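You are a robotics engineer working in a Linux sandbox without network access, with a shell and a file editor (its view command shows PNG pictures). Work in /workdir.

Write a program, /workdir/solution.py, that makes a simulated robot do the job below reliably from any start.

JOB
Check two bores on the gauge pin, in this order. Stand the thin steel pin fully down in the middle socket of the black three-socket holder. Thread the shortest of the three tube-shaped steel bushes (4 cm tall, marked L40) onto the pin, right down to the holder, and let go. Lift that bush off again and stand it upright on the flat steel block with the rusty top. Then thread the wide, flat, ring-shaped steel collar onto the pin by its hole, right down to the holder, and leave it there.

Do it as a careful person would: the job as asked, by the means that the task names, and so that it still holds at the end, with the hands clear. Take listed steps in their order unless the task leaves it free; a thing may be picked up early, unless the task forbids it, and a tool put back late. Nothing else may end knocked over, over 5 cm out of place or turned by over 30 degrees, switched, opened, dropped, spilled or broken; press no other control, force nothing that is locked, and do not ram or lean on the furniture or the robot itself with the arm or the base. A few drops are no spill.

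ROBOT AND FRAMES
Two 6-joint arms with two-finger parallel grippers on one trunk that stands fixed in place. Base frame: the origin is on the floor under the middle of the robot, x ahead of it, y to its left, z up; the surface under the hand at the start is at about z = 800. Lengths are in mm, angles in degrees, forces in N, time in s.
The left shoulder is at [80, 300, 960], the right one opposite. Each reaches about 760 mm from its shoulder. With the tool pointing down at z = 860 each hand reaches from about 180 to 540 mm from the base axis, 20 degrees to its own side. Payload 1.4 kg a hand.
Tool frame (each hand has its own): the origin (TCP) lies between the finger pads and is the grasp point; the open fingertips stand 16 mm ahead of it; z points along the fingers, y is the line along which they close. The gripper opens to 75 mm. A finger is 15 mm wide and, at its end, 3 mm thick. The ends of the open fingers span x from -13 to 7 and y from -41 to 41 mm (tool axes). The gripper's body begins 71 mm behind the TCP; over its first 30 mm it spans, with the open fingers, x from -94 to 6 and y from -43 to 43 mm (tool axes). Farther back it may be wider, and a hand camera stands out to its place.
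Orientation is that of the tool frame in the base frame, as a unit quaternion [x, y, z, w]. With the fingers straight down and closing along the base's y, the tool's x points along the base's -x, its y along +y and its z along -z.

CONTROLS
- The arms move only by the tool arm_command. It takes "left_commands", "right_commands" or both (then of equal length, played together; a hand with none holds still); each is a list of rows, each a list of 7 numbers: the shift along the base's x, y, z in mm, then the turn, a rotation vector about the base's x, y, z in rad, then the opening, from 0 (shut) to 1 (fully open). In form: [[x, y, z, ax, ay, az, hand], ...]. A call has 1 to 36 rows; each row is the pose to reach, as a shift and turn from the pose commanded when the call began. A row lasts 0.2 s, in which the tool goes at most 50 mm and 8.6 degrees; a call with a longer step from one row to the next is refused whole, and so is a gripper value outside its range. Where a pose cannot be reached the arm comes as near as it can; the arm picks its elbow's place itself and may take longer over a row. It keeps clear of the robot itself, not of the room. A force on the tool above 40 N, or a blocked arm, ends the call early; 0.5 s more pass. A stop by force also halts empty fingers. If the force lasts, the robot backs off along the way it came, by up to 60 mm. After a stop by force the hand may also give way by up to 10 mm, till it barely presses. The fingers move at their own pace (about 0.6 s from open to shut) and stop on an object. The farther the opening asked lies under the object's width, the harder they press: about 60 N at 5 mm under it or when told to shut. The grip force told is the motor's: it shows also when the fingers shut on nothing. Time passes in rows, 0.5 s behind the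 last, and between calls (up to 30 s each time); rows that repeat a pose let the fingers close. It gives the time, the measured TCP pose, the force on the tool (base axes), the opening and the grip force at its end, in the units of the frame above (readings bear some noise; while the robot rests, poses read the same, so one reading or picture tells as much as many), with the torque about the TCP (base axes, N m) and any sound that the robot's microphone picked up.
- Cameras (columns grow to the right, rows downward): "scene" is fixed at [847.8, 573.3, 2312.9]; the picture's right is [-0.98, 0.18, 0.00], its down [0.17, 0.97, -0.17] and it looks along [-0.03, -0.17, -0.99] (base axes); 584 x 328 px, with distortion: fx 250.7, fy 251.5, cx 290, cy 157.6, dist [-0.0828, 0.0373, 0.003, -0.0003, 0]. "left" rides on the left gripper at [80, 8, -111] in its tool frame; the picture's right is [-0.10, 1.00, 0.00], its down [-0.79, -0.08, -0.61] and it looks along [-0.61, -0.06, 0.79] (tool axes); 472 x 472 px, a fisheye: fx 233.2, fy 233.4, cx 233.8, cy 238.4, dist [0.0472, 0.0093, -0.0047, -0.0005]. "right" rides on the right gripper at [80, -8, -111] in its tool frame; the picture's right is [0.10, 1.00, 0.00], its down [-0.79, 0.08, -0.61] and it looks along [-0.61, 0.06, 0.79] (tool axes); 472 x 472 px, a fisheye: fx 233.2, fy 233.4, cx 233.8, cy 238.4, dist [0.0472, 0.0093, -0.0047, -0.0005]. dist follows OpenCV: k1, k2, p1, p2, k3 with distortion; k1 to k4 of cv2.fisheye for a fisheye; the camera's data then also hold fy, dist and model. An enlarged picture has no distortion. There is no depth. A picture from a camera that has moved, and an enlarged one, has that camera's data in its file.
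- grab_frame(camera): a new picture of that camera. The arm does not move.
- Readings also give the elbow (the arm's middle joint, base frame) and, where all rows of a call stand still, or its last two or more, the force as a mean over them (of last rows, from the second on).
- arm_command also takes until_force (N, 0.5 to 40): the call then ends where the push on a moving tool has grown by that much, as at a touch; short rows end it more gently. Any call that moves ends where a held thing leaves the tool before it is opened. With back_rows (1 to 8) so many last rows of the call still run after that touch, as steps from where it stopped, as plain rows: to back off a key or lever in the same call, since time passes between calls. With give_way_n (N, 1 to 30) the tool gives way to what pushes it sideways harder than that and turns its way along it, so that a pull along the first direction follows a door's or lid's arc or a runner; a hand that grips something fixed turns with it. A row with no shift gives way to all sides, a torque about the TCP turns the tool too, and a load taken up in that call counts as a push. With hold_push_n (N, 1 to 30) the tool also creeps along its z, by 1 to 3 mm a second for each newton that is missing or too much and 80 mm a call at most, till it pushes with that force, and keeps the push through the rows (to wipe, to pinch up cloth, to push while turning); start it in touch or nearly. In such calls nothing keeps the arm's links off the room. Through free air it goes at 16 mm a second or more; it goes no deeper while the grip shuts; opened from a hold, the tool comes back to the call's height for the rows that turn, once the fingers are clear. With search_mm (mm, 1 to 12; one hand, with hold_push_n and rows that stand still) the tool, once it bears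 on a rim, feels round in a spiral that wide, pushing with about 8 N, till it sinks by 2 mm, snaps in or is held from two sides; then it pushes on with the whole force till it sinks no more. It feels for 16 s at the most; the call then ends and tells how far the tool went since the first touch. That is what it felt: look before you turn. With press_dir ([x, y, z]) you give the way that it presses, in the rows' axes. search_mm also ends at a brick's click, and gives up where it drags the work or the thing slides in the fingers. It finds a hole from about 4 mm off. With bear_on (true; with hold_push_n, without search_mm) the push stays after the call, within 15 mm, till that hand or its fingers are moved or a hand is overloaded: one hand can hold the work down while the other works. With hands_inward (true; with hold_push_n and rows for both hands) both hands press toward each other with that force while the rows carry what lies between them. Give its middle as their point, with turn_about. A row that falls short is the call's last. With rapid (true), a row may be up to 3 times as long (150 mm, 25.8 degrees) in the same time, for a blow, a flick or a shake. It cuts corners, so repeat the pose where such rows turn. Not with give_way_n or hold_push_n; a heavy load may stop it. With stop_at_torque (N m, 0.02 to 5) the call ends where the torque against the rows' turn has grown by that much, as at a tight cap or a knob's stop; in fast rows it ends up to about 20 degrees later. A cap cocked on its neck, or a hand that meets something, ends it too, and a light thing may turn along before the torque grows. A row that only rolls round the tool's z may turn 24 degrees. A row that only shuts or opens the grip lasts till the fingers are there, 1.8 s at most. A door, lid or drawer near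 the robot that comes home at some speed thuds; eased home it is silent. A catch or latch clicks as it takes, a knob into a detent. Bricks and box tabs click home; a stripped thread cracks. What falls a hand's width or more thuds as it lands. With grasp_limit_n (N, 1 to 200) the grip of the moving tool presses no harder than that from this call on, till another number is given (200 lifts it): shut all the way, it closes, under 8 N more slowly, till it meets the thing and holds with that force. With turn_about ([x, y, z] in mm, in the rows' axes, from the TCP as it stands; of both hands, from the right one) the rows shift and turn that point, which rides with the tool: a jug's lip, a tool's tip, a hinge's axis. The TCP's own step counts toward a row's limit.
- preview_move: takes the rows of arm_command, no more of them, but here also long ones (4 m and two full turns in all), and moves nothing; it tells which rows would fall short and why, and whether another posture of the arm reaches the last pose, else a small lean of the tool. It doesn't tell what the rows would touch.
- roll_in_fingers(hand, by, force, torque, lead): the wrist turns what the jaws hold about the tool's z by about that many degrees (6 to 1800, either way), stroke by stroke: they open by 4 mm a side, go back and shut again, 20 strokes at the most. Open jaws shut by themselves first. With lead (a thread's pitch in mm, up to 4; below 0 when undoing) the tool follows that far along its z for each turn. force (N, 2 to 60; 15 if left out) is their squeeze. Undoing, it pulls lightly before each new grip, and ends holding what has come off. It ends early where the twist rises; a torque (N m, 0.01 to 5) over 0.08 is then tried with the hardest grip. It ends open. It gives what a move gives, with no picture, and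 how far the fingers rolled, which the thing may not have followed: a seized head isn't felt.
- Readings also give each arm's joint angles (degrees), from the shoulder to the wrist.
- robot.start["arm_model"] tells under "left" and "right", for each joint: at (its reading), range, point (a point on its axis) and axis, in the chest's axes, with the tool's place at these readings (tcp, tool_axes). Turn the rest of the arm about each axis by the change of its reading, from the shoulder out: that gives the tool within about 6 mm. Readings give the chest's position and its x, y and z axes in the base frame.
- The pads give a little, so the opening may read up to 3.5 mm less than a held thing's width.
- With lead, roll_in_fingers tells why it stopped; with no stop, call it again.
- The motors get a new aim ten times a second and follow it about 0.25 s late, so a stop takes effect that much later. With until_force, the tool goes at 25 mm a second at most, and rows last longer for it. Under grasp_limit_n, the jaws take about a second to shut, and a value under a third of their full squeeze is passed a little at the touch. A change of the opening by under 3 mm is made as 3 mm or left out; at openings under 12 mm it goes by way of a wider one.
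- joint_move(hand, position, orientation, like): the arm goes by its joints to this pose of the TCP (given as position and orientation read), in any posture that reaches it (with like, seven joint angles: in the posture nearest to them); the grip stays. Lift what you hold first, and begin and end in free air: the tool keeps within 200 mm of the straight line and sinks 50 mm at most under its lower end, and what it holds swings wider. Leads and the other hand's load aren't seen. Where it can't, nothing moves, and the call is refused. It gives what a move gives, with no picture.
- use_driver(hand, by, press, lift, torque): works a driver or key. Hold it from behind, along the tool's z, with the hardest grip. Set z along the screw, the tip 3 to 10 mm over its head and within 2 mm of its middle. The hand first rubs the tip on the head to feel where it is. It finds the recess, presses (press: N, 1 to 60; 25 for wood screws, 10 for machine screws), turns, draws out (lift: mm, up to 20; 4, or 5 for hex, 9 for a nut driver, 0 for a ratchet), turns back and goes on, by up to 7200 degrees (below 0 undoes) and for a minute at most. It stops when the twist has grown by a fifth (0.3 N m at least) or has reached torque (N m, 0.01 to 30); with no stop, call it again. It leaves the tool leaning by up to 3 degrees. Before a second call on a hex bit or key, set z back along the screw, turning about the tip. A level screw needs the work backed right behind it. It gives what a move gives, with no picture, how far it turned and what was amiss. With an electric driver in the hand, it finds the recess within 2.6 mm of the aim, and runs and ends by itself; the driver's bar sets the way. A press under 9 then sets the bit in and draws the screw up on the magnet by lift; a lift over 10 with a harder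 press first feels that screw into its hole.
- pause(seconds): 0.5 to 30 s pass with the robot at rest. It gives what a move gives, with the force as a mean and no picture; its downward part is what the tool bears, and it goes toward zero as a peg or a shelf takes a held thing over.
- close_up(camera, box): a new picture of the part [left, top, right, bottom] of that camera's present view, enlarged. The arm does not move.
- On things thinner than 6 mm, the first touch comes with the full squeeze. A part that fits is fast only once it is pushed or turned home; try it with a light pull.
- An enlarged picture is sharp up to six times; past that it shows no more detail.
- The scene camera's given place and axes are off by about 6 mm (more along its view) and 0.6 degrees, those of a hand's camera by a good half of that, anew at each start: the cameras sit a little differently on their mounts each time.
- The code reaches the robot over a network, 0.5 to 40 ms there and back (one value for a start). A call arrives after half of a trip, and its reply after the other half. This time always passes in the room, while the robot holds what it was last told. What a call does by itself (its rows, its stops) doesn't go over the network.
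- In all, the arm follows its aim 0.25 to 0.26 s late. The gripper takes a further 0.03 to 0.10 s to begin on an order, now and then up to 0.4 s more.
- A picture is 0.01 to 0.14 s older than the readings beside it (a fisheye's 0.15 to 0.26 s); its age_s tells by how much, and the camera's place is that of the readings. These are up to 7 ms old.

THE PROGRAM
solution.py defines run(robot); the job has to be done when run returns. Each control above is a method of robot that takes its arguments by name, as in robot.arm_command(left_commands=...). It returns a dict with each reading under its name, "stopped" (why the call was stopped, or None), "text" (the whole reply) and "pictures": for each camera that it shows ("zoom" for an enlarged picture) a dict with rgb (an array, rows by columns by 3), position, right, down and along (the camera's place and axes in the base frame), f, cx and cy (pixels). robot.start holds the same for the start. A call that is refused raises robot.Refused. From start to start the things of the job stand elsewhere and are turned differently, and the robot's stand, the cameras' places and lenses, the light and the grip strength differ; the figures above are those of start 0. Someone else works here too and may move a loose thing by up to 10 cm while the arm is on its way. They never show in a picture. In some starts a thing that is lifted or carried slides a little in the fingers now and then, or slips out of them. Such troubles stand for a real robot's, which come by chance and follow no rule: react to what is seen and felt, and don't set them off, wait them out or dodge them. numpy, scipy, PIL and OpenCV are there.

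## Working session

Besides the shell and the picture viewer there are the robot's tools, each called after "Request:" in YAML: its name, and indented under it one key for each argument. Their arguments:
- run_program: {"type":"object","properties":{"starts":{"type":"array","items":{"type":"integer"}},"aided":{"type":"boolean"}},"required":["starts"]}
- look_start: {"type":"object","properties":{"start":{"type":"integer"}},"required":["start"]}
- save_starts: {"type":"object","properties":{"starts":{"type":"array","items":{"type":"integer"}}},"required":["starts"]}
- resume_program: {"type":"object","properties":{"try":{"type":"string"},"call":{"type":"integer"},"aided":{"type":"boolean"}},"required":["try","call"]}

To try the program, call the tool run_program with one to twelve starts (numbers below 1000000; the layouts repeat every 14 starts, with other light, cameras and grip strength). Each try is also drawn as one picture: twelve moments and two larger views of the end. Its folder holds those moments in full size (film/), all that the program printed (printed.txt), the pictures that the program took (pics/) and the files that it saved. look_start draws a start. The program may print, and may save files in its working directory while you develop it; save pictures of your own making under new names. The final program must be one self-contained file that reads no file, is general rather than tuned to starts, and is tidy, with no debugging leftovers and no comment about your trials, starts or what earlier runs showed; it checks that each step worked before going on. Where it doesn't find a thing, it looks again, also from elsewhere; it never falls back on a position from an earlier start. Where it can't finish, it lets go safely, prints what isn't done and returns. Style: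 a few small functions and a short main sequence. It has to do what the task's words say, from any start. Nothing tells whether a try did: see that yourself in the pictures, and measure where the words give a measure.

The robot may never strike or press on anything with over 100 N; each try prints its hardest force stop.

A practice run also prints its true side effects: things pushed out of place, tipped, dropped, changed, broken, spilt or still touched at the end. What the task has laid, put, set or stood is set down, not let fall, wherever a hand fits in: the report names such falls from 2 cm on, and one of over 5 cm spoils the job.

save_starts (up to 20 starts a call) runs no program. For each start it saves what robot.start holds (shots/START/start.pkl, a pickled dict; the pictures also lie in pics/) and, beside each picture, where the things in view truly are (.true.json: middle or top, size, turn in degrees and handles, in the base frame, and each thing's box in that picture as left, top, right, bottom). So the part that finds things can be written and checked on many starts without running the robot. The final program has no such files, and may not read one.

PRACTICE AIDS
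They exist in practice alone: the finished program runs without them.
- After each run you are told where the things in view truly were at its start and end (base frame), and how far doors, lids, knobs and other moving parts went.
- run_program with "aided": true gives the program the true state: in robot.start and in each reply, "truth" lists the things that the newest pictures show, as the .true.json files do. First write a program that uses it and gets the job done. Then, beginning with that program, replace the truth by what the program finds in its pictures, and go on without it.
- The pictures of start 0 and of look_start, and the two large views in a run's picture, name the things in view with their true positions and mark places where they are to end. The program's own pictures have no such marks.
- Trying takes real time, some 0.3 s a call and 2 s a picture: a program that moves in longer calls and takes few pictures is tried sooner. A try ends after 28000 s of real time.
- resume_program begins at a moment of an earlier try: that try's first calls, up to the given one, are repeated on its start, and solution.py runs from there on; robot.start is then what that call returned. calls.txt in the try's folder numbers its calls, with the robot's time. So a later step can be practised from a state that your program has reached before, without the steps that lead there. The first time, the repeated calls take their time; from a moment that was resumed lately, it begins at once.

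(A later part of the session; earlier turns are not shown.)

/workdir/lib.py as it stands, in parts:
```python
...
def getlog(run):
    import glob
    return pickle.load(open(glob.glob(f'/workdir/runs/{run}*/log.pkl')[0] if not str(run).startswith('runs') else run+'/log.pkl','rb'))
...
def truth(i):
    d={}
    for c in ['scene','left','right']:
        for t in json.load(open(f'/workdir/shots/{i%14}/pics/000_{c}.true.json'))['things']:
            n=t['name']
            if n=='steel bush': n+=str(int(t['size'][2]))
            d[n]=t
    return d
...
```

```bash
cd /workdir; cat src/c_job.py; cat dev.py; cat solution.py; cat ed.py; cat lib.py
```

```text
# --------------------------------------------------------------- the bench

class Bench:
    """Where the things are, and the two arms."""

    def __init__(self, robot):
        self.robot = robot
        self.arms = [Arm(robot, "left"), Arm(robot, "right")]
        self.places, self.others, self.misses, self.seats = {}, [], [], {}

    def where(self, shape):
        if shape not in self.seats:
            return self.places[shape]
        base, height = self.seats[shape]
        return moved(self.places[base], UP * height)

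    def obstacles(self, but):
        return self.others + [(shape, self.where(shape))
                              for shape in {*self.places, *self.seats} - {but}]

    def views(self):
        """The fixed camera's view, then the hands' views from place after place."""
        yield scene_view(self.robot), (10, 2)
        for arm in self.arms:
            for x, y in ((380, 240), (470, 220), (470, 50), (380, 30)):
                arm.travel(pose([x, y * arm.sign, 1000], tool_axes(-10 * arm.sign, 10)))
                yield arm.view([[x - 120, y * arm.sign, TABLE], [x + 160, y * arm.sign, TABLE]], 20), (15, 4)
            arm.park()

    def survey(self, *wanted):
        """Find the things on the table anew, looking on until the wanted ones are there."""
        for arm in self.arms:
            arm.park()
        finds = []
        for view, slack in self.views():
            for shape in {HOLDER, BLOCK, STUB, PIN, BUSH, COLLAR} - {*self.seats}:
                for score, where in view.scan(shape, slack):
                    score -= 0.15 * sum(s is shape and apart(where, w) < 35 for s, w in self.misses)
                    if score > 0.5:
                        finds.append((score - norm(where[:2, 3]) / 4000, shape, where))
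            self.sort_out(finds)
            if all(shape in self.places or shape in self.seats for shape in wanted):
                return
        raise Trouble("not found: " + ", ".join(s.name for s in wanted if s not in self.places))

    def sort_out(self, finds):
        """Give each shape its best find; further bushes count as obstacles."""
        self.places, self.others = {}, []
        for _, shape, where in sorted(finds, key=lambda find: -find[0]):
            where = upright(*where[:2, 3], yaw_of(where))
            taken = any(other.distance(carry(inv(at), where[:3, 3])) < 12
                        for other, at in [*self.places.items(), *self.others])
            if not taken and shape not in self.places:
                self.places[shape] = where
            elif not taken and shape is BUSH:
                self.others.append((BUSHES[-1], where))

    def best_pose(self, arm, shape, where, grip):
        """The cost and the hand's pose that best hold a thing at a place, turning it freely."""
        heading = np.arctan2(*(where[:2, 3] - arm.chain.points[0, :2])[::-1])
        asides = np.radians(np.arange(-70, 71, 10))
        spins = heading + asides - yaw_of(inv(grip)) + np.pi
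        goals = np.array([moved(pose(where[:3, 3]), 0, UP * spin) @ inv(grip) for spin in spins])
        cost = arm.strain(goals) + 2 * asides ** 2
        points = np.array([carry(goal, hand_points(gap_for(shape))) for goal in goals])
        for other, at in self.obstacles(shape):
            cost += 10 * np.exp(-other.distance(carry(inv(at), points)).min(1) / 5)
        return cost.min(), goals[cost.argmin()]

    def plan(self, shape, target):
        """The arm and the grip that best serve both to pick a thing and to put it."""
        options = []
        for arm in self.arms:
            for pitch in range(0, 51, 5):
                grip = inv(pose(UP * GRIP_HEIGHT[shape], tool_axes(0, pitch)))
                costs = [self.best_pose(arm, shape, where, grip)[0]
                         for where in (self.where(shape), target)]
                options.append((sum(costs) + pitch / 20, arm, grip))
                note("option", arm.side, pitch, np.round(costs, 1), quiet=True)
        cost, arm, grip = min(options, key=lambda option: option[0])
        note("plan", shape.name, arm.side, round(cost, 1), "pitch", np.degrees(np.arccos(-grip[2, 2])).round())
        return arm, grip

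    def spot(self, arm, shape):
        """A first look at a thing after travelling there."""
        where = self.where(shape)
        view = arm.view(middle(shape, where), shape.radius + 55)
        quality, seen = view.find(shape, where, (10, 4), 55)
        if shape is HOLDER:
            about = upright(0, 0, np.pi, 0)
            other = view.fit(shape, seen @ about, (3, 2))
            if other[0] > quality:
                quality, seen = other
                where = self.places[shape] = where @ about
        note("spot", shape.name, quality, view=view, fits=[(shape, seen)], diff=(where, seen))
        if quality < FOUND:
            self.misses.append((shape, where))
            raise Trouble(f"the {shape.name} is not where it was")
        arm.correct(seen, stood(shape, where, seen))

    def look(self, arm, shape, load=True):
        """Correct the arm's pose by a thing close by, and its grip by the thing it holds."""
        things = [(shape, self.where(shape))]
        if arm.held and load:
            things.append((arm.held, arm.pose @ arm.grip))
        view = arm.view(np.vstack([carry(where, s.edges(300 * UP + 50)[:, :3]) for s, where in things]), 8)
        seen = [track(view, s, where) for s, where in things]
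        note("look", np.array([view.fit(s, w, (.1, .1))[0] for (s, _), w in zip(things, seen)]), view=view, fits=[(s, w) for (s, _), w in zip(things, seen)], diffs=[(a[1], b) for a, b in zip(things, seen)])
        if arm.held and load:
            arm.grip = inv(arm.pose) @ seen[1]
        arm.correct(seen[0], stood(shape, things[0][1], seen[0]))


def middle(shape, where):
    return carry(where, [UP * shape.height / 2])


def gap_for(shape):
    return min(75, 2 * shape.radius + 24)


def righted(frame):
    """A pose stood upright the shortest way."""
    return moved(frame, 0, Rotation.align_vectors([UP], [frame[:3, 2]])[0].as_rotvec())


def stood(shape, where, seen):
    """A thing's place, with a round thing turned as it was seen."""
    return pose(where[:3, 3], righted(seen)[:3, :3]) if isinstance(shape, Tube) else where


def track(view, shape, guess):
    quality, seen = view.find(shape, guess, (3, 2), 10, tries=24)
    note("  track", shape.name, quality, quiet=True)
    if quality < FOUND:
        raise Trouble(f"lost sight of the {shape.name}")
    return seen


def tilt(frame):
    return np.degrees(np.arccos(min(1, frame[2, 2])))


# ---------------------------------------------------------------- handling

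def pick(bench, arm, shape, grip):
    _, goal = bench.best_pose(arm, shape, bench.where(shape), grip)
    arm.gap = gap_for(shape)
    arm.travel(goal)
    bench.spot(arm, shape)
    _, goal = bench.best_pose(arm, shape, bench.where(shape), grip)
    arm.reach(moved(goal, UP * (shape.height - GRIP_HEIGHT[shape] + 28)))
    bench.look(arm, shape)
    for _ in range(3):
        arm.reach(goal)
        bench.look(arm, shape)
        note("grasp error", arm.pose[:3, 3] - goal[:3, 3])
        if norm(arm.pose[:3, 3] - goal[:3, 3]) < 2.5:
            break
    else:
        raise Trouble(f"the fingers don't get round the {shape.name}")
    arm.grip = inv(arm.pose) @ bench.where(shape)
    arm.jaws(0)
    arm.held = shape
    note("width", arm.read("gripper_width"))
    if abs(arm.read("gripper_width") - 2 * shape.radius + 1) > 3:
        raise Trouble(f"missed the {shape.name}")
    bench.seats.pop(shape, None)
    bench.places.pop(shape, None)


def hand_pose_for(arm, foot):
    """The hand's pose that puts the held thing upright with its foot at a point."""
    return pose(foot, righted(arm.pose @ arm.grip)[:3, :3]) @ inv(arm.grip)


def align(bench, arm, base, height, within, lean):
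    """Hover the held thing upright over the middle of a base, within so many mm and degrees."""
    foot = bench.where(base)[:3, 3] + UP * height
    for _ in range(8):
        arm.settle(hand_pose_for(arm, foot))
        bench.look(arm, base)
        now = arm.pose @ arm.grip
        note("align", now[:3, 3] - foot, np.degrees(now[:2, 2]))
        if apart(now, pose(foot)) < within and tilt(now) < lean and abs(now[2, 3] - foot[2]) < 2:
            return
    raise Trouble(f"can't line up the {arm.held.name}")
"""development harness: loads src/*.py into one namespace with a note() logger"""
import sys,time,pickle,glob,numpy as np,cv2
np.set_printoptions(precision=2, suppress=True, linewidth=200)
NS={}; SHOTS=[]; STATE={'n':0,'clock':0}
def fmt(a): return '%.2f'%a if isinstance(a,(float,np.floating)) else str(a)
def note(*a,quiet=False,view=None,fits=(),diff=None,diffs=()):
    if quiet: return
    out=[fmt(x) for x in a]
    for w,s in list(diffs)+([diff] if diff else []):
        out.append('d%s r%s'%((s[:3,3]-w[:3,3]).round(1),np.degrees(NS['turn_between'](w,s)).round(1)))
    if view is not None:
        im=view.rgb.astype(np.uint8).copy()
        for sh,w in fits:
            for u,v in view.outline(sh,w)[1]:
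                if abs(u)+abs(v)<1e4: cv2.circle(im,(int(u*8),int(v*8)),6,(0,255,0),-1,cv2.LINE_AA,3)
        cv2.putText(im,'%d %s'%(STATE['n'],' '.join(out[:3]))[:40],(4,14),0,.5,(255,255,0)); cv2.imwrite('v%03d.jpg'%STATE['n'],im[:,:,::-1])
        SHOTS.append((STATE['n'],view.rgb.astype(np.uint8),view.camera,view.f,view.centre,[(sh.name,w) for sh,w in fits],[w for w,_ in list(diffs)+([diff] if diff else [])]))
    print('[%d %.0fs]'%(STATE['n'],STATE['clock']),*out,file=open('notes.txt','a'))
def load(extra=''):
    src=''.join(open(f).read() for f in sorted(glob.glob('/workdir/src/[a-z]_*.py')))+extra
    NS.clear(); NS['note']=note; exec(compile(src,'job','exec'),NS); return NS
class Rec:
    def __init__(s,robot):
        s.r=robot; s.start=robot.start; s.log=[('start',{},robot.start)]; s.Refused=robot.Refused; STATE['n']=0; SHOTS.clear()
    def __getattr__(s,n):
        f=getattr(s.r,n)
        def g(**k):
            t=time.time(); r=f(**k); STATE[n]=STATE.get(n,0)+time.time()-t; STATE['n']+=1; STATE['clock']=r.get('clock',STATE['clock'])
            s.log.append((n,k,{a:b for a,b in r.items() if a!='pictures' or k.get('camera')=='scene'})); return r
        return g
    def save(s):
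        pickle.dump(s.log,open('log.pkl','wb')); pickle.dump(SHOTS,open('shots.pkl','wb'))
def shots(run): return {s[0]:s for s in pickle.load(open(glob.glob(f'/workdir/runs/{run}*/shots.pkl')[0],'rb'))}
def toview(s): return NS['View']({'rgb':s[1],'f':s[3],'cx':s[4][0],'cy':s[4][1]},s[2])
def shape(name): return next(v for v in [*NS.values(),*NS['BUSHES']] if getattr(v,'name',None)==name)
def crop(v,fits,centre,half,k):
    u,w=v.project(np.array(centre)).astype(int); P=np.pad(v.rgb.astype(np.uint8),((half*2,)*2,(half*2,)*2,(0,0)))
    im=cv2.resize(P[w+half:w+3*half,u+half:u+3*half],None,fx=k,fy=k,interpolation=cv2.INTER_CUBIC)
    for sh,O in fits:
        for a,b in (v.outline(sh,O)[1]-[u-half,w-half]+.5)*k-.5: cv2.circle(im,(int(a*8),int(b*8)),8,(0,255,0),-1,cv2.LINE_AA,3)
    return im
import sys; sys.path.insert(0,'/workdir')
import dev,time
globals().update(dev.load())
def trial(b,arm,ang,th,short,over,push,down):
    mouth=b.where(HOLDER)[:3,3]+UP*30
    out=-arm.pose[:3,0]*[1,1,0]; out/=norm(out); d=turn(UP*np.radians(ang))@out; side=np.cross(UP,d)
    def rep(tag):
        now=arm.pose@arm.grip; A=np.array([d,side,UP]); note('>>',tag,A@(now[:3,3]-mouth),np.degrees(A[:2]@now[:3,2]),A@arm.read('force')); return now
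    foot=mouth-short*d+UP*5
    for i in range(6):
        arm.reach(swung(hand_pose_for(arm,foot),foot,side*np.radians(th))); b.look(arm,HOLDER); now=rep('hover')
        if apart(now,pose(foot))<1.5 and abs(now[2,3]-foot[2])<2.5: break
    for i in range(10):
        e=now[:3,3]-mouth
        if e@d>-1.2 and e[2]<-.5: break
        if e[2]>.7: sh=-UP*(e[2]+over)
        else: sh=d*min(push,-e@d+2)-side*(e@side)*1.5
        arm.follow(moved(arm.pose,sh),step=2); b.look(arm,HOLDER,False); now=rep('feel')
    for i in range(4):
        w=turn_between(now,righted(now)); g=moved(swung(arm.pose,mouth,w),-UP*down)
        n=max(1,int(norm(w)/.025))
        arm.follow(*[moved(swung(arm.pose,mouth,w*k/n),-UP*down*k/n) for k in range(1,n+1)],step=2); b.look(arm,HOLDER,False); now=rep('straight')
        if now[2,3]<mouth[2]-9 or (i and now[2,3]>mouth[2]-1): break
    note('>>RESULT',ang,th,short,over,push,down,'depth',mouth[2]-now[2,3])
    arm.follow(moved(arm.pose,UP*38-d*2),step=4)
    b.spot(arm,HOLDER)
    v=arm.view(middle(PIN,arm.pose@arm.grip),35); q,w=v.find(PIN,arm.pose@arm.grip,(3,6),15); note('>>regrip',q,diff=(arm.pose@arm.grip,w)); arm.grip=inv(arm.pose)@w
def run(robot):
    R=dev.Rec(robot); t=time.time()
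    try:
        b=Bench(R)
        for a in b.arms: a.park(); a.calibrate()
        b.survey(HOLDER,PIN)
        seat=moved(b.where(HOLDER),UP*6)
        arm=b.arms[0]; grip=inv(pose(UP*52,tool_axes(0,15)))
        arm.travel(b.best_pose(arm,PIN,seat,grip)[1]); b.spot(arm,HOLDER)
        pick(b,arm,PIN,grip)
        arm.travel(b.best_pose(arm,PIN,seat,arm.grip)[1]); b.spot(arm,HOLDER)
        for p in ((0,10,3,1,4,3),(180,10,3,1,4,3))*2: trial(b,arm,*p)
    finally: R.save(); print(time.time()-t,dev.STATE)
def edit(f,*pairs):
    s=open(f).read()
    for a,b in pairs:
        assert a in s,a
        s=s.replace(a,b)
    open(f,'w').write(s)
import numpy as np, cv2, pickle, json
from scipy.spatial.transform import Rotation as Rot
np.set_printoptions(precision=2, suppress=True, linewidth=160)
def pose(R=np.eye(3), p=(0,0,0)):
    T=np.eye(4); T[:3,:3]=R; T[:3,3]=p; return T
def rot(v): return Rot.from_rotvec(v).as_matrix()
def rv(R): return Rot.from_matrix(R[:3,:3]).as_rotvec()
inv=np.linalg.inv
def tool(yaw,pitch):
    return rot([0,0,np.radians(yaw)])@rot([0,np.radians(180-pitch),0])
class Kin:
    def __init__(s,start,hand):
        m=start['arm_model'][hand]; k=[0,1,3,4,5,6]
        s.at=np.radians(m['at'])[k]; s.rng=np.radians(m['range'])[k]
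        c=np.array(start['chest position'])
        s.pt=np.array(m['point'])[k]+c; s.ax=np.array(m['axis'])[k]
        s.T=pose(Rot.from_matrix(np.array(m['tool_axes']).T).as_matrix(),np.array(m['tcp'])+c)
    def fk(s,q):
        T=np.eye(4); A=[];P=[]
        for a,p,d in zip(s.ax,s.pt,q-s.at):
            A.append(T[:3,:3]@a);P.append(T[:3,:3]@p+T[:3,3])
            R=cv2.Rodrigues(a*d)[0]; T=T@pose(R,p-R@p)
        return T@s.T,np.array(A),np.array(P)
    def ik(s,G,q=None):
        q=s.at.copy() if q is None else q.copy()
        for i in range(60):
            T,A,P=s.fk(q)
            e=np.r_[G[:3,3]-T[:3,3],200*cv2.Rodrigues(G[:3,:3]@T[:3,:3].T)[0].ravel()]
            if np.linalg.norm(e)<.3: break
            J=np.vstack([np.cross(A,T[:3,3]-P).T,200*A.T])
            d=np.linalg.solve(J.T@J+100*np.eye(6),J.T@e)
            q=np.clip(q+d*min(1,.4/abs(d).max()),*s.rng.T)
        return q,np.linalg.norm(e)
class Rec:
    def __init__(s,robot):
        s.r=robot; s.start=robot.start; s.log=[('start',{},robot.start)]; s.Refused=robot.Refused
    def __getattr__(s,n):
        f=getattr(s.r,n)
        def g(**k):
            r=f(**k); s.log.append((n,k,r)); return r
        return g
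    def save(s):
        pickle.dump(s.log,open('log.pkl','wb'))
class Arm:
    def __init__(s,robot,hand):
        s.r=robot; s.h=hand; s.last=robot.start; s.open=1.
    @property
    def T(s): return pose(Rot.from_quat(s.last[s.h+'_orientation']).as_matrix(),s.last[s.h+'_position'])
    def by(s,d,w=(0,0,0),step=40,hold=0,**k):
        d=np.array(d,float);w=np.array(w,float)
        n=max(1,int(np.ceil(max(np.linalg.norm(d)/step,np.linalg.norm(w)/.12))))
        rows=[[*(d*i/n),*(w*i/n),s.open] for i in range(1,n+1)]; rows+=[rows[-1]]*hold
        s.last=s.r.arm_command(**{s.h+'_commands':[[float(x) for x in r] for r in rows]},**k); return s.last
    def to(s,G,**k):
        T=s.T; return s.by(G[:3,3]-T[:3,3],rv(G[:3,:3]@T[:3,:3].T),**k)
    def zoom(s,u,v,w):
        return s.r.close_up(camera=s.h,box=[int(u-w),int(v-w),int(u+w),int(v+w)])['pictures']['zoom']
def load(run,n):
    import glob
    f=glob.glob(f'{run}/pics/{n:03d}_*.json')[0]
    p={k:(np.array(v) if isinstance(v,list) else v) for k,v in json.load(open(f)).items()}
    p['rgb']=cv2.imread(f[:-4]+'png')[:,:,::-1].copy(); return p
def sheet(ims,cols,name='tmp/a.png',scale=1):
    h=max(i.shape[0] for i in ims);w=max(i.shape[1] for i in ims)
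    ims=[np.pad(i,((0,h-i.shape[0]),(0,w-i.shape[1]),(0,0))) for i in ims]
    while len(ims)%cols: ims.append(ims[0]*0)
    o=np.vstack([np.hstack(ims[j:j+cols]) for j in range(0,len(ims),cols)])
    if scale!=1: o=cv2.resize(o,None,fx=scale,fy=scale,interpolation=cv2.INTER_AREA if scale<1 else cv2.INTER_CUBIC)
    cv2.imwrite(name,o[:,:,::-1])

def getlog(run):
    import glob
    return pickle.load(open(glob.glob(f'/workdir/runs/{run}*/log.pkl')[0] if not str(run).startswith('runs') else run+'/log.pkl','rb'))
def pic(log,n): return list(log[n][2]['pictures'].values())[0]
def truth(i):
    d={}
    for c in ['scene','left','right']:
        for t in json.load(open(f'/workdir/shots/{i%14}/pics/000_{c}.true.json'))['things']:
            n=t['name']
            if n=='steel bush': n+=str(int(t['size'][2]))
            d[n]=t
    return d
def camT(p): return pose(Rot.from_matrix(np.array([p['right'],p['down'],p['along']]).T).as_matrix(),p['position'])
def stitch(ps):
    f=ps[0]['f']
    lo=np.min([[-p['cx']/p['f'],-p['cy']/p['f']] for p in ps],0)*f
    hi=np.max([[(p['rgb'].shape[1]-p['cx'])/p['f'],(p['rgb'].shape[0]-p['cy'])/p['f']] for p in ps],0)*f
    W,H=(hi-lo).astype(int); out=np.zeros((H,W,3),np.uint8)
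    for p in ps:
        k=f/p['f']
        M=np.array([[k,0,-lo[0]-k*p['cx']],[0,k,-lo[1]-k*p['cy']]])
        cv2.warpAffine(p['rgb'],M,(int(W),int(H)),out,flags=cv2.INTER_LINEAR,borderMode=cv2.BORDER_TRANSPARENT)
    return dict(ps[0],rgb=out,f=f,cx=-lo[0],cy=-lo[1])
```

View /workdir/start0/pics/000_scene.png

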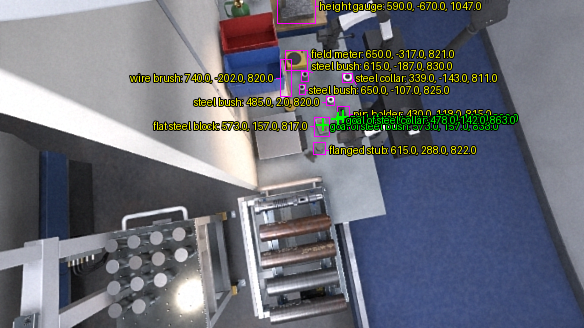

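```bash
cd /workdir; ls runs | tail -20; cat runs/015_start*/notes.txt | head -90; python -c "
from lib import *
for i in range(14):
    t=truth(i)
    print(i, {k[:14]:(np.round(v.get('middle',v.get('top')))[:2].astype(int).tolist()) for k,v in t.items() if any(s in k for s in ('pin','holder','bush','collar','block','stub'))})
"
```

```text
006_start5
007_start5
008_start4
009_start5
010_start14
010_start16
010_start18
010_start19
010_start21
010_start22
010_start24
010_start25
010_start26
011_start28
012_start30
013_start30
014_start30
015_start32
015_start33
015_start39
[12 24s] spot holder 0.90 d[-9.3  9.2 -1.3] r[ 0.9  1.2 -3.4]
[14 27s] spot pin 0.66 d[-1.   8.1  0.7] r[0.3 0.6 3.1]
[19 31s] look [0.8] d[-0.1 -1.7 -0.2] r[-0.2 -0.4  0. ]
[21 33s] look [0.85] d[ 0.1 -1.9 -2.2] r[-0.3 -0.3  0. ]
[21 33s] grasp error [0.67 1.42 2.6 ]
[24 34s] look [0.84] d[-0.3 -0.7  1.3] r[0.  0.1 0. ]
[24 34s] grasp error [ 0.05  1.37 -1.68]
[25 36s] width 15.7
[27 38s] spot holder 0.84 d[ 0.2 -3.4  1.6] r[ 0.2 -0.1  0. ]
[31 42s] look [0.81 0.75] d[-0.1  1.5  1.2] r[-0.4  0.6  0.4] d[ 0.7  0.7 -0. ] r[-0.3  0.6  0.1]
[31 42s] >> hover [-1.38 -0.09  3.9 ] [ 9.98 -0.14] [-0.49  0.09 -0.5 ]
[36 45s] look [0.78 0.71] d[ 0.3 -0.6  0.8] r[-0.2 -0.  -0. ] d[-0.1  0.1  0.2] r[-0.  -0.1 -0. ]
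[36 45s] >> hover [-6.56 -0.09  1.4 ] [10.79 -0.23] [ 3.89  0.09 -3.3 ]
[38 46s] look [0.79 0.71] d[0.6 0.3 0. ] r[-0.1  0.1  0.1] d[ 0.   0.  -0.1] r[ 0.1  0.1 -0. ]
[38 46s] >> hover [-4.21 -0.16  4.87] [10.26 -0.27] [-1.56 -0.09 -2.5 ]
[40 48s] look [0.81] d[-0.3  0.8 -1.1] r[0.2 0.1 0. ]
[40 48s] >> feel [ 0.84 -0.12  3.54] [ 9.09 -0.19] [ 6.35 -0.62 -1.  ]
[42 50s] look [0.82] d[-0.3 -0.5  0.4] r[-0.2 -0.1 -0. ]
[42 50s] >> feel [-0.39 -0.13 -0.64] [ 9.25 -0.24] [ 3.48  0.53 -1.8 ]
[44 52s] look [0.83] d[ 1.6  0.5 -0.6] r[ 0.2 -0.7 -0. ]
[44 52s] >> straight [-0.07 -0.28 -3.08] [ 0.34 -0.05] [ 5.94 -0.18 -0.8 ]
[46 53s] look [0.83] d[-0.   0.  -0.5] r[0.1 0.2 0.1]
[46 53s] >> straight [-0.06 -0.3  -5.21] [ 0.   -0.05] [4.81 0.13 0.4 ]
[48 54s] look [0.83] d[-0.   0.1  0.1] r[ 0.1 -0.1 -0. ]
[48 54s] >> straight [-0.04 -0.37 -7.87] [-0.17 -0.01] [ 3.97  0.3  -1.4 ]
[50 56s] look [0.83] d[-0.1  0.1 -0.1] r[ 0.   0.1 -0. ]
[50 56s] >> straight [-0.02 -0.35 -8.79] [-0.23 -0.03] [ 3.17 -0.59  0.6 ]
[50 56s] >>RESULT 0 10 3 1 4 3 depth 8.79
[52 58s] spot holder 0.82 d[-2.6  1.1  0.6] r[-0.1  0.1 -0.1]
[53 58s] >>regrip 0.76 d[0.1 0.1 0.2] r[-0.1 -0.2 -0. ]
[58 63s] look [0.8  0.73] d[ 2.2  0.7 -1.9] r[ 0.7 -0.4  0.4] d[ 0.1 -0.1 -0.2] r[0.1 0.1 0. ]
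[58 63s] >> hover [-2.06  1.31  7.33] [10.03 -0.98] [-0.07 -0.07  2.3 ]
[63 66s] look [0.78 0.72] d[-1.2 -1.   0.2] r[ 0.  -0.  -0.2] d[ 0.1 -0.   0.1] r[-0.  -0.1  0. ]
[63 66s] >> hover [-2.74 -1.42  3.47] [10.01 -0.06] [ 2.68 -0.61 -1.4 ]
[65 68s] look [0.82] d[ 0.4 -0.4 -0.4] r[ 0.  -0.1 -0. ]
[65 68s] >> feel [-4.52 -1.31  3.82] [10.35 -0.07] [ 0.14 -0.29  2.  ]
[67 69s] look [0.8] d[-0.1  0.5 -0. ] r[ 0. -0. -0.]
[67 69s] >> feel [-4.66 -1.25  0.63] [10.35 -0.08] [0.3 0.7 2.1]
[69 71s] look [0.81] d[-0.2 -0.2  0.7] r[ 0.1 -0.1 -0.1]
[69 71s] >> feel [-4.91 -0.71  0.49] [10.73  0.1 ] [-1.94 -1.45 -0.9 ]
[71 72s] look [0.8] d[-0.1  0.3 -0.2] r[ 0.  -0.   0.1]
[71 72s] >> feel [-4.95 -0.39  0.41] [11.26  0.3 ] [-3.85 -1.49  1.1 ]
[73 74s] look [0.79] d[-0.5 -0.2 -0.1] r[-0.1  0.1  0.1]
[73 74s] >> feel [-3.18  0.08  0.07] [11.67  0.43] [-4.18 -0.56  0.6 ]
[75 75s] look [0.77] d[-0.9  1.2  0.1] r[ 0.  -0.1  0. ]
[75 75s] >> feel [-0.49  0.08 -2.33] [11.39  0.48] [-3.97 -0.78 -0.2 ]
[77 78s] look [0.8] d[-7.3  5.6  0.8] r[-0.7  0.7 -0.4]
[77 78s] >> straight [-0.18  0.34 -6.85] [-0.48  0.63] [ 8.28  0.49 -2.6 ]
[79 79s] look [0.82] d[0.8 0.3 0.3] r[-0.2 -0.   0.2]
[79 79s] >> straight [-0.26  0.36 -7.71] [-0.67  0.55] [ 0.73  1.4  -0.4 ]
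[81 80s] look [0.82] d[-0.2  0.2 -0.3] r[-0.   0.   0.1]
[81 80s] >> straight [ -0.19   0.33 -14.12] [-0.29 -0.01] [ 2.85  1.36 -1.1 ]
[81 80s] >>RESULT 180 10 3 1 4 3 depth 14.12
[83 83s] spot holder 0.81 d[-1.4  1.2  0.9] r[-0.  -0.1 -0.1]
[84 83s] >>regrip 0.78 d[-0.1  0.2  0.2] r[ 0.1 -0.  -0. ]
[88 87s] look [0.83 0.75] d[-1.2  0.3  0.4] r[ 0.2  0.4 -0.2] d[-0.  -0.1 -0.3] r[0.1 0.1 0. ]
[88 87s] >> hover [-1.71 -0.76  4.31] [9.85 0.2 ] [ 0.93  0.33 -0.8 ]
[90 89s] look [0.84] d[-0.9 -0.2 -0.8] r[-0.2  0.2 -0. ]
[90 89s] >> feel [1.24 0.52 3.4 ] [ 9.27 -0.14] [ 1.62 -0.25  0.7 ]
[92 90s] look [0.84] d[ 0.8 -0.2  0.2] r[-0.  -0.1  0.1]
[92 90s] >> feel [1.04 0.51 1.  ] [ 9.25 -0.16] [ 2.33 -0.4   2.8 ]
[94 91s] look [0.84] d[-0.   0.  -0.2] r[ 0.  0. -0.]
[94 91s] >> feel [1.04 0.5  0.97] [ 9.23 -0.18] [-2.47  0.12  2.7 ]
[96 92s] look [0.84] d[-0.1 -0.1  0. ] r[0. 0. 0.]
[96 92s] >> feel [1.05 0.5  0.95] [ 9.18 -0.18] [ 5.01 -0.6   5.3 ]
[98 94s] look [0.84] d[-0.  -0.2  0.1] r[-0.1 -0.1 -0.1]
[98 94s] >> feel [1.06 0.5  0.95] [ 9.17 -0.18] [7.73 1.18 6.9 ]
[100 95s] look [0.84] d[ 0.2  0.4 -0.2] r[0.1 0.1 0.1]
[100 95s] >> feel [1.08 0.49 0.94] [ 9.03 -0.18] [ 2.82 -0.48  5.7 ]
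[102 96s] look [0.84] d[ 0.2  0.2 -0.2] r[ 0.1 -0.1  0. ]
[102 96s] >> feel [1.1  0.48 0.92] [ 8.92 -0.17] [ 4.88 -0.03  8.2 ]
[104 97s] look [0.84] d[-0.6 -0.4  0. ] r[ 0.  0. -0.]
[104 97s] >> feel [1.13 0.53 0.89] [ 8.88 -0.18] [ 0.21 -0.22  8.3 ]
[106 98s] look [0.84] d[ 0.3  0.3 -0. ] r[-0.  0.  0.]
[106 98s] >> feel [1.14 0.49 0.91] [ 8.89 -0.2 ] [ 4.86 -1.16 10.  ]
[108 99s] look [0.84] d[ 0.1 -0.2 -0.1] r[-0.1 -0.  -0. ]
[108 99s] >> feel [1.19 0.52 0.88] [ 8.85 -0.18] [ 5.66  0.17 10.6 ]
[110 101s] look [0.82] d[ 1.3  0.3 -0.9] r[ 0.1 -0.5  0.1]
[110 101s] >> straight [ 1.26  0.48 -0.28] [ 0.21 -0.22] [ 1.32 -1.09 11.2 ]
[112 102s] look [0.83] d[-0.1 -0.1 -0.2] r[ 0.1 -0.   0. ]
[112 102s] >> straight [ 1.35  0.48 -0.34] [-0.44 -0.23] [ 0.84 -0.44 11.9 ]
[112 102s] >>RESULT 0 10 3 1 4 3 depth 0.34
[114 105s] spot holder 0.78 d[0.3 0.1 2.3] r[-0.4 -0.  -0.1]
[115 105s] >>regrip 0.77 d[0.  0.1 0.3] r[-0.1 -0.2 -0. ]
[118 108s] look [0.79 0.7 ] d[ 1.3 -0.4 -1.7] r[ 0.7 -0.5  0.4] d[-0.  -0.1 -0.1] r[ 0.   0.1 -0. ]
[118 108s] >> hover [-0.59 -0.42  5.74] [ 9.63 -0.64] [-3.52  0.78 -1.2 ]
[120 109s] look [0.81 0.71] d[-0.8 -1.  -0. ] r[ 0.1 -0.2 -0.3] d[ 0.1 -0.  -0.1] r[ 0. -0.  0.]
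[120 109s] >> hover [-3.68 -1.52  5.8 ] [10.31 -0.34] [-3.84 -0.76 -0.7 ]
[122 111s] look [0.79 0.71] d[-0.3  0.2  0. ] r[0.1 0.2 0. ] d[-0. -0. -0.] r[-0.  0. -0.]
[122 111s] >> hover [-2.95  0.46  4.84] [10.25 -0.37] [-4.19 -0.69 -1.7 ]AttributeError: 'NoneType' object has no attribute 'rint'

The above exception was the direct cause of the following exception:

Traceback (most recent call last):
  File "<string>", line 5, in <module>
    print(i, {k[:14]:(np.round(v.get('middle',v.get('top')))[:2].astype(int).tolist()) for k,v in t.items() if any(s in k for s in ('pin','holder','bush','collar','block','stub'))})
                      ~~~~~~~~^^^^^^^^^^^^^^^^^^^^^^^^^^^^^^
TypeError: loop of ufunc does not support argument 0 of type NoneType which has no callable rint method
```

```bash
cd /workdir; python -c "
from lib import *
t=truth(0)
for k,v in t.items(): print(k,v)
for i in range(14):
    t=truth(i)
    print(i, {k[-8:]:(np.round([x for x in v.values() if isinstance(x,list)][0])[:2].astype(int).tolist()) for k,v in t.items() if any(s in k for s in ('pin','holder','bush','collar','block','stub'))})
"
```

```text
gauge pin {'name': 'gauge pin', 'centre': [478.0, 142.0, 830.0], 'size': [17.0, 17.0, 60.0], 'yaw': 94.0, 'tilt': 0, 'foot_top_z': [800.0, 860.0], 'box': [467, 261, 498, 297]}
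middle pin socket {'name': 'middle pin socket', 'top': [430.0, 118.0, 806.0], 'size': [17.0, 17.0], 'yaw': -90.0}
steel bush40 {'name': 'steel bush', 'centre': [485.0, 2.0, 820.0], 'size': [40.0, 40.0, 40.0], 'yaw': -141.0, 'tilt': 0, 'foot_top_z': [800.0, 840.0], 'box': [413, 254, 451, 296]}
front middle pallet nest {'name': 'front middle pallet nest', 'top': [1473.0, 865.0, 820.0], 'size': [81.0, 81.0], 'yaw': -90.0}
flat steel block {'name': 'flat steel block', 'centre': [573.0, 157.0, 817.0], 'size': [100.0, 60.0, 35.0], 'yaw': 96.0, 'tilt': 0, 'foot_top_z': [800.0, 835.0], 'box': [422, 285, 480, 328]}
steel collar {'name': 'steel collar', 'centre': [339.0, -143.0, 811.0], 'size': [60.0, 60.0, 22.0], 'yaw': 75.0, 'tilt': 0, 'foot_top_z': [800.0, 822.0], 'box': [368, 107, 445, 188]}
pin holder {'name': 'pin holder', 'centre': [430.0, 118.0, 815.0], 'size': [130.0, 44.0, 30.0], 'yaw': -90.0, 'tilt': 0, 'foot_top_z': [800.0, 830.0], 'box': [455, 227, 514, 271]}
field meter on key {'name': 'field meter on key', 'centre': [599.0, -355.0, 841.0], 'handles': [[599.0, -355.0, 842.0]], 'moves': 'slides', 'axis': [0.0, 0.0, -1.0], 'now': -0.0, 'shut_open': [0.0, 2.0]}
flanged stub {'name': 'flanged stub', 'centre': [615.0, 288.0, 822.0], 'size': [74.0, 74.0, 45.0], 'yaw': -90.0, 'tilt': 0, 'foot_top_z': [800.0, 845.0], 'box': [454, 298, 485, 333]}
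steel bush60 {'name': 'steel bush', 'centre': [615.0, -187.0, 830.0], 'size': [40.0, 40.0, 60.0], 'yaw': -84.0, 'tilt': 0, 'foot_top_z': [800.0, 860.0], 'box': [274, 313, 285, 345]}
field meter {'name': 'field meter', 'centre': [650.0, -317.0, 821.0], 'size': [110.0, 131.0, 42.0], 'yaw': -90.0, 'tilt': 0, 'foot_top_z': [800.0, 842.0], 'box': [162, 301, 243, 343]}
steel bush50 {'name': 'steel bush', 'centre': [650.0, -107.0, 825.0], 'size': [40.0, 40.0, 50.0], 'yaw': -92.0, 'tilt': 0, 'foot_top_z': [800.0, 850.0], 'box': [333, 350, 344, 359]}
wire brush {'name': 'wire brush', 'centre': [740.0, -202.0, 820.0], 'size': [266.0, 30.0, 40.0], 'yaw': -88.0, 'tilt': 0, 'foot_top_z': [800.0, 840.0], 'handles': [[737.0, -126.0, 833.0]]}
tare key {'name': 'tare key', 'centre': [703.0, 106.0, 850.0], 'handles': [[703.0, 106.0, 852.0]], 'moves': 'slides', 'axis': [0.0, 0.0, -1.0], 'now': -0.0, 'shut_open': [0.0, 2.0], 'box': [400, 354, 410, 360]}
demagnetiser switch {'name': 'demagnetiser switch', 'centre': [789.0, -344.0, 836.0], 'handles': [[780.0, -344.0, 832.0]], 'moves': 'turns', 'axis': [0.0, 1.0, 0.0], 'pivot': [800.0, -344.0, 840.0], 'now': -22.0, 'shut_open': [-22.0, 22.0]}
height gauge {'name': 'height gauge', 'centre': [590.0, -670.0, 1047.0], 'size': [170.0, 220.0, 375.0], 'yaw': -90.0, 'tilt': 0, 'foot_top_z': [860.0, 1235.0], 'box': [-48, 247, 83, 450]}
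0 {'auge pin': [478, 142], 'n socket': [430, 118], 'l bush40': [485, 2], 'el block': [573, 157], 'l collar': [339, -143], 'n holder': [430, 118], 'ged stub': [615, 288], 'l bush60': [615, -187], 'l bush50': [650, -107]}
1 {'auge pin': [526, 228], 'n socket': [380, 128], 'l bush40': [458, -21], 'el block': [545, 38], 'l collar': [430, -97], 'ged stub': [565, 298], 'n holder': [380, 128], 'l bush60': [565, -177], 'l bush50': [600, -97]}
2 {'auge pin': [447, 123], 'n socket': [380, 11], 'l bush40': [545, -68], 'el block': [485, 27], 'l collar': [395, -267], 'l bush60': [565, -294], 'ged stub': [565, 181], 'l bush50': [600, -214], 'n holder': [380, 11]}
3 {'auge pin': [572, 290], 'n socket': [480, 133], 'l bush40': [645, -31], 'el block': [559, 157], 'l collar': [488, -17], 'l bush60': [665, -172], 'l bush50': [700, -92], 'n holder': [480, 133]}
4 {'auge pin': [390, 141], 'n socket': [358, 20], 'l bush40': [410, -190], 'el block': [540, 28], 'l collar': [362, -95], 'l bush60': [543, -285], 'ged stub': [543, 190], 'l bush50': [578, -205], 'n holder': [358, 20]}
5 {'auge pin': [471, 229], 'n socket': [380, 46], 'l bush40': [456, -27], 'el block': [483, 77], 'l collar': [404, -105], 'l bush60': [565, -259], 'ged stub': [565, 216], 'l bush50': [600, -179], 'n holder': [380, 46]}
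6 {'auge pin': [555, 208], 'n socket': [430, 85], 'l bush40': [597, -36], 'el block': [522, 128], 'l collar': [462, -99], 'n holder': [430, 85], 'ged stub': [615, 255], 'l bush60': [615, -220], 'l bush50': [650, -140]}
7 {'auge pin': [555, 142], 'n socket': [430, 45], 'l bush40': [584, -115], 'el block': [562, -17], 'l collar': [403, -188], 'l bush60': [615, -260], 'ged stub': [615, 215], 'n holder': [430, 45], 'l bush50': [650, -180]}
8 {'auge pin': [557, 298], 'n socket': [480, 122], 'l bush40': [551, 18], 'el block': [621, 142], 'l collar': [444, -54], 'l bush60': [665, -183], 'l bush50': [700, -103], 'n holder': [480, 122]}
9 {'auge pin': [453, 156], 'n socket': [419, 70], 'l bush40': [516, -88], 'el block': [569, 71], 'l collar': [429, -204], 'l bush60': [604, -235], 'ged stub': [604, 240], 'n holder': [419, 70], 'l bush50': [639, -155]}
10 {'auge pin': [487, 126], 'n socket': [379, 20], 'l bush40': [439, -8], 'el block': [542, -79], 'l collar': [402, -191], 'l bush60': [564, -285], 'ged stub': [564, 190], 'l bush50': [599, -205], 'n holder': [379, 20]}
11 {'auge pin': [448, 149], 'n socket': [430, -34], 'l bush40': [489, -189], 'el block': [543, -38], 'l collar': [376, -192], 'l bush60': [615, -339], 'l bush50': [650, -259], 'ged stub': [615, 136], 'n holder': [430, -34]}
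12 {'auge pin': [489, 211], 'n socket': [426, 70], 'l bush40': [522, -75], 'el block': [528, 111], 'l collar': [404, -151], 'l bush60': [611, -235], 'ged stub': [611, 240], 'n holder': [426, 70], 'l bush50': [646, -155]}
13 {'auge pin': [495, 127], 'n socket': [430, 73], 'l bush40': [497, -87], 'el block': [607, -7], 'l collar': [469, -168], 'ged stub': [615, 243], 'l bush60': [615, -232], 'n holder': [430, 73], 'l bush50': [650, -152]}
```

```bash
cd /workdir; python - <<'E'
from lib import *
L=getlog('015_start39')
for n,(name,k,r) in list(enumerate(L))[-4:]:
    print(n,name,{a:(np.array(b)[[0,-1]].round(1).tolist(),len(b)) if 'commands' in a else b for a,b in k.items()})
    print('   ',r.get('clock'),r.get('left_position'),r.get('left_gripper_width'),r.get('left_finger_force'),r.get('stopped'))
print(L[-1][2]['text'][:900])
E
nproc
```

```text
23 arm_command {'left_commands': ([[-2.5, 0.7, -7.1, 0.0, 0.0, 0.0, 0.5], [-2.5, 0.7, -7.1, 0.0, 0.0, 0.0, 0.5]], 1)}
    35.0 [448.6, 146.2, 854.6] 41.0 0.0 None
24 close_up {'camera': 'left', 'box': [181, 160, 288, 267]}
    None None None None None
25 arm_command {'left_commands': ([[0.0, 0.0, 0.0, 0.0, 0.0, 0.0, 0.0], [0.0, 0.0, 0.0, 0.0, 0.0, 0.0, 0.0]], 1)}
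    36.2 [448.1, 146.2, 853.8] 16.0 57.8 None
26 arm_command {'left_commands': ([[0.0, 0.0, 31.9, 0.0, 0.0, 0.0, 0.0], [-18.3, -183.3, 95.8, -0.0, -0.0, -0.4, 0.0]], 8)}
    37.4 [444.1, 126.8, 946.9] 0.0 32.7 stopped in row 4 (left hand): the held thing left the tool; the commanded pose is now the measured one
clock: 37.4
left_position: [444.1, 126.8, 946.9]
left_orientation: [0.229, 0.962, -0.048, 0.141]
left_force: [-0.7, 0.5, -1.1]
left_torque: [-0.03, -0.02, -0.05]
left_gripper_width: 0.0
left_finger_force: 32.7
left_joint angles: [23.6, 27.2, 0.0, 77.7, 58.0, 87.6, -2.9]
left_elbow: [189.0, 244.0, 1195.1]
right_position: [228.1, -399.2, 959.6]
right_orientation: [0.257, 0.966, 0.002, -0.001]
right_force: [1.1, -0.4, -0.3]
right_torque: [-0.03, -0.02, -0.03]
right_gripper_width: 75.0
right_finger_force: 0.0
right_joint angles: [-30.6, -6.8, 0.0, 115.6, 71.4, 89.8, -0.7]
right_elbow: [51.0, -294.1, 1222.0]
left joints allow a turn about the tool's z of: [120.0, -120.0]
chest position: [0.0, -0.2, 960.0]
chest axes: [[1.0, 0.0, 0.0], [0.0, 1.0, 0.0], [0.0, 0.0, 1.0]]
stopped in row 4 (left hand): the held thing left the tool; the commanded pose is now the measured one
2
```

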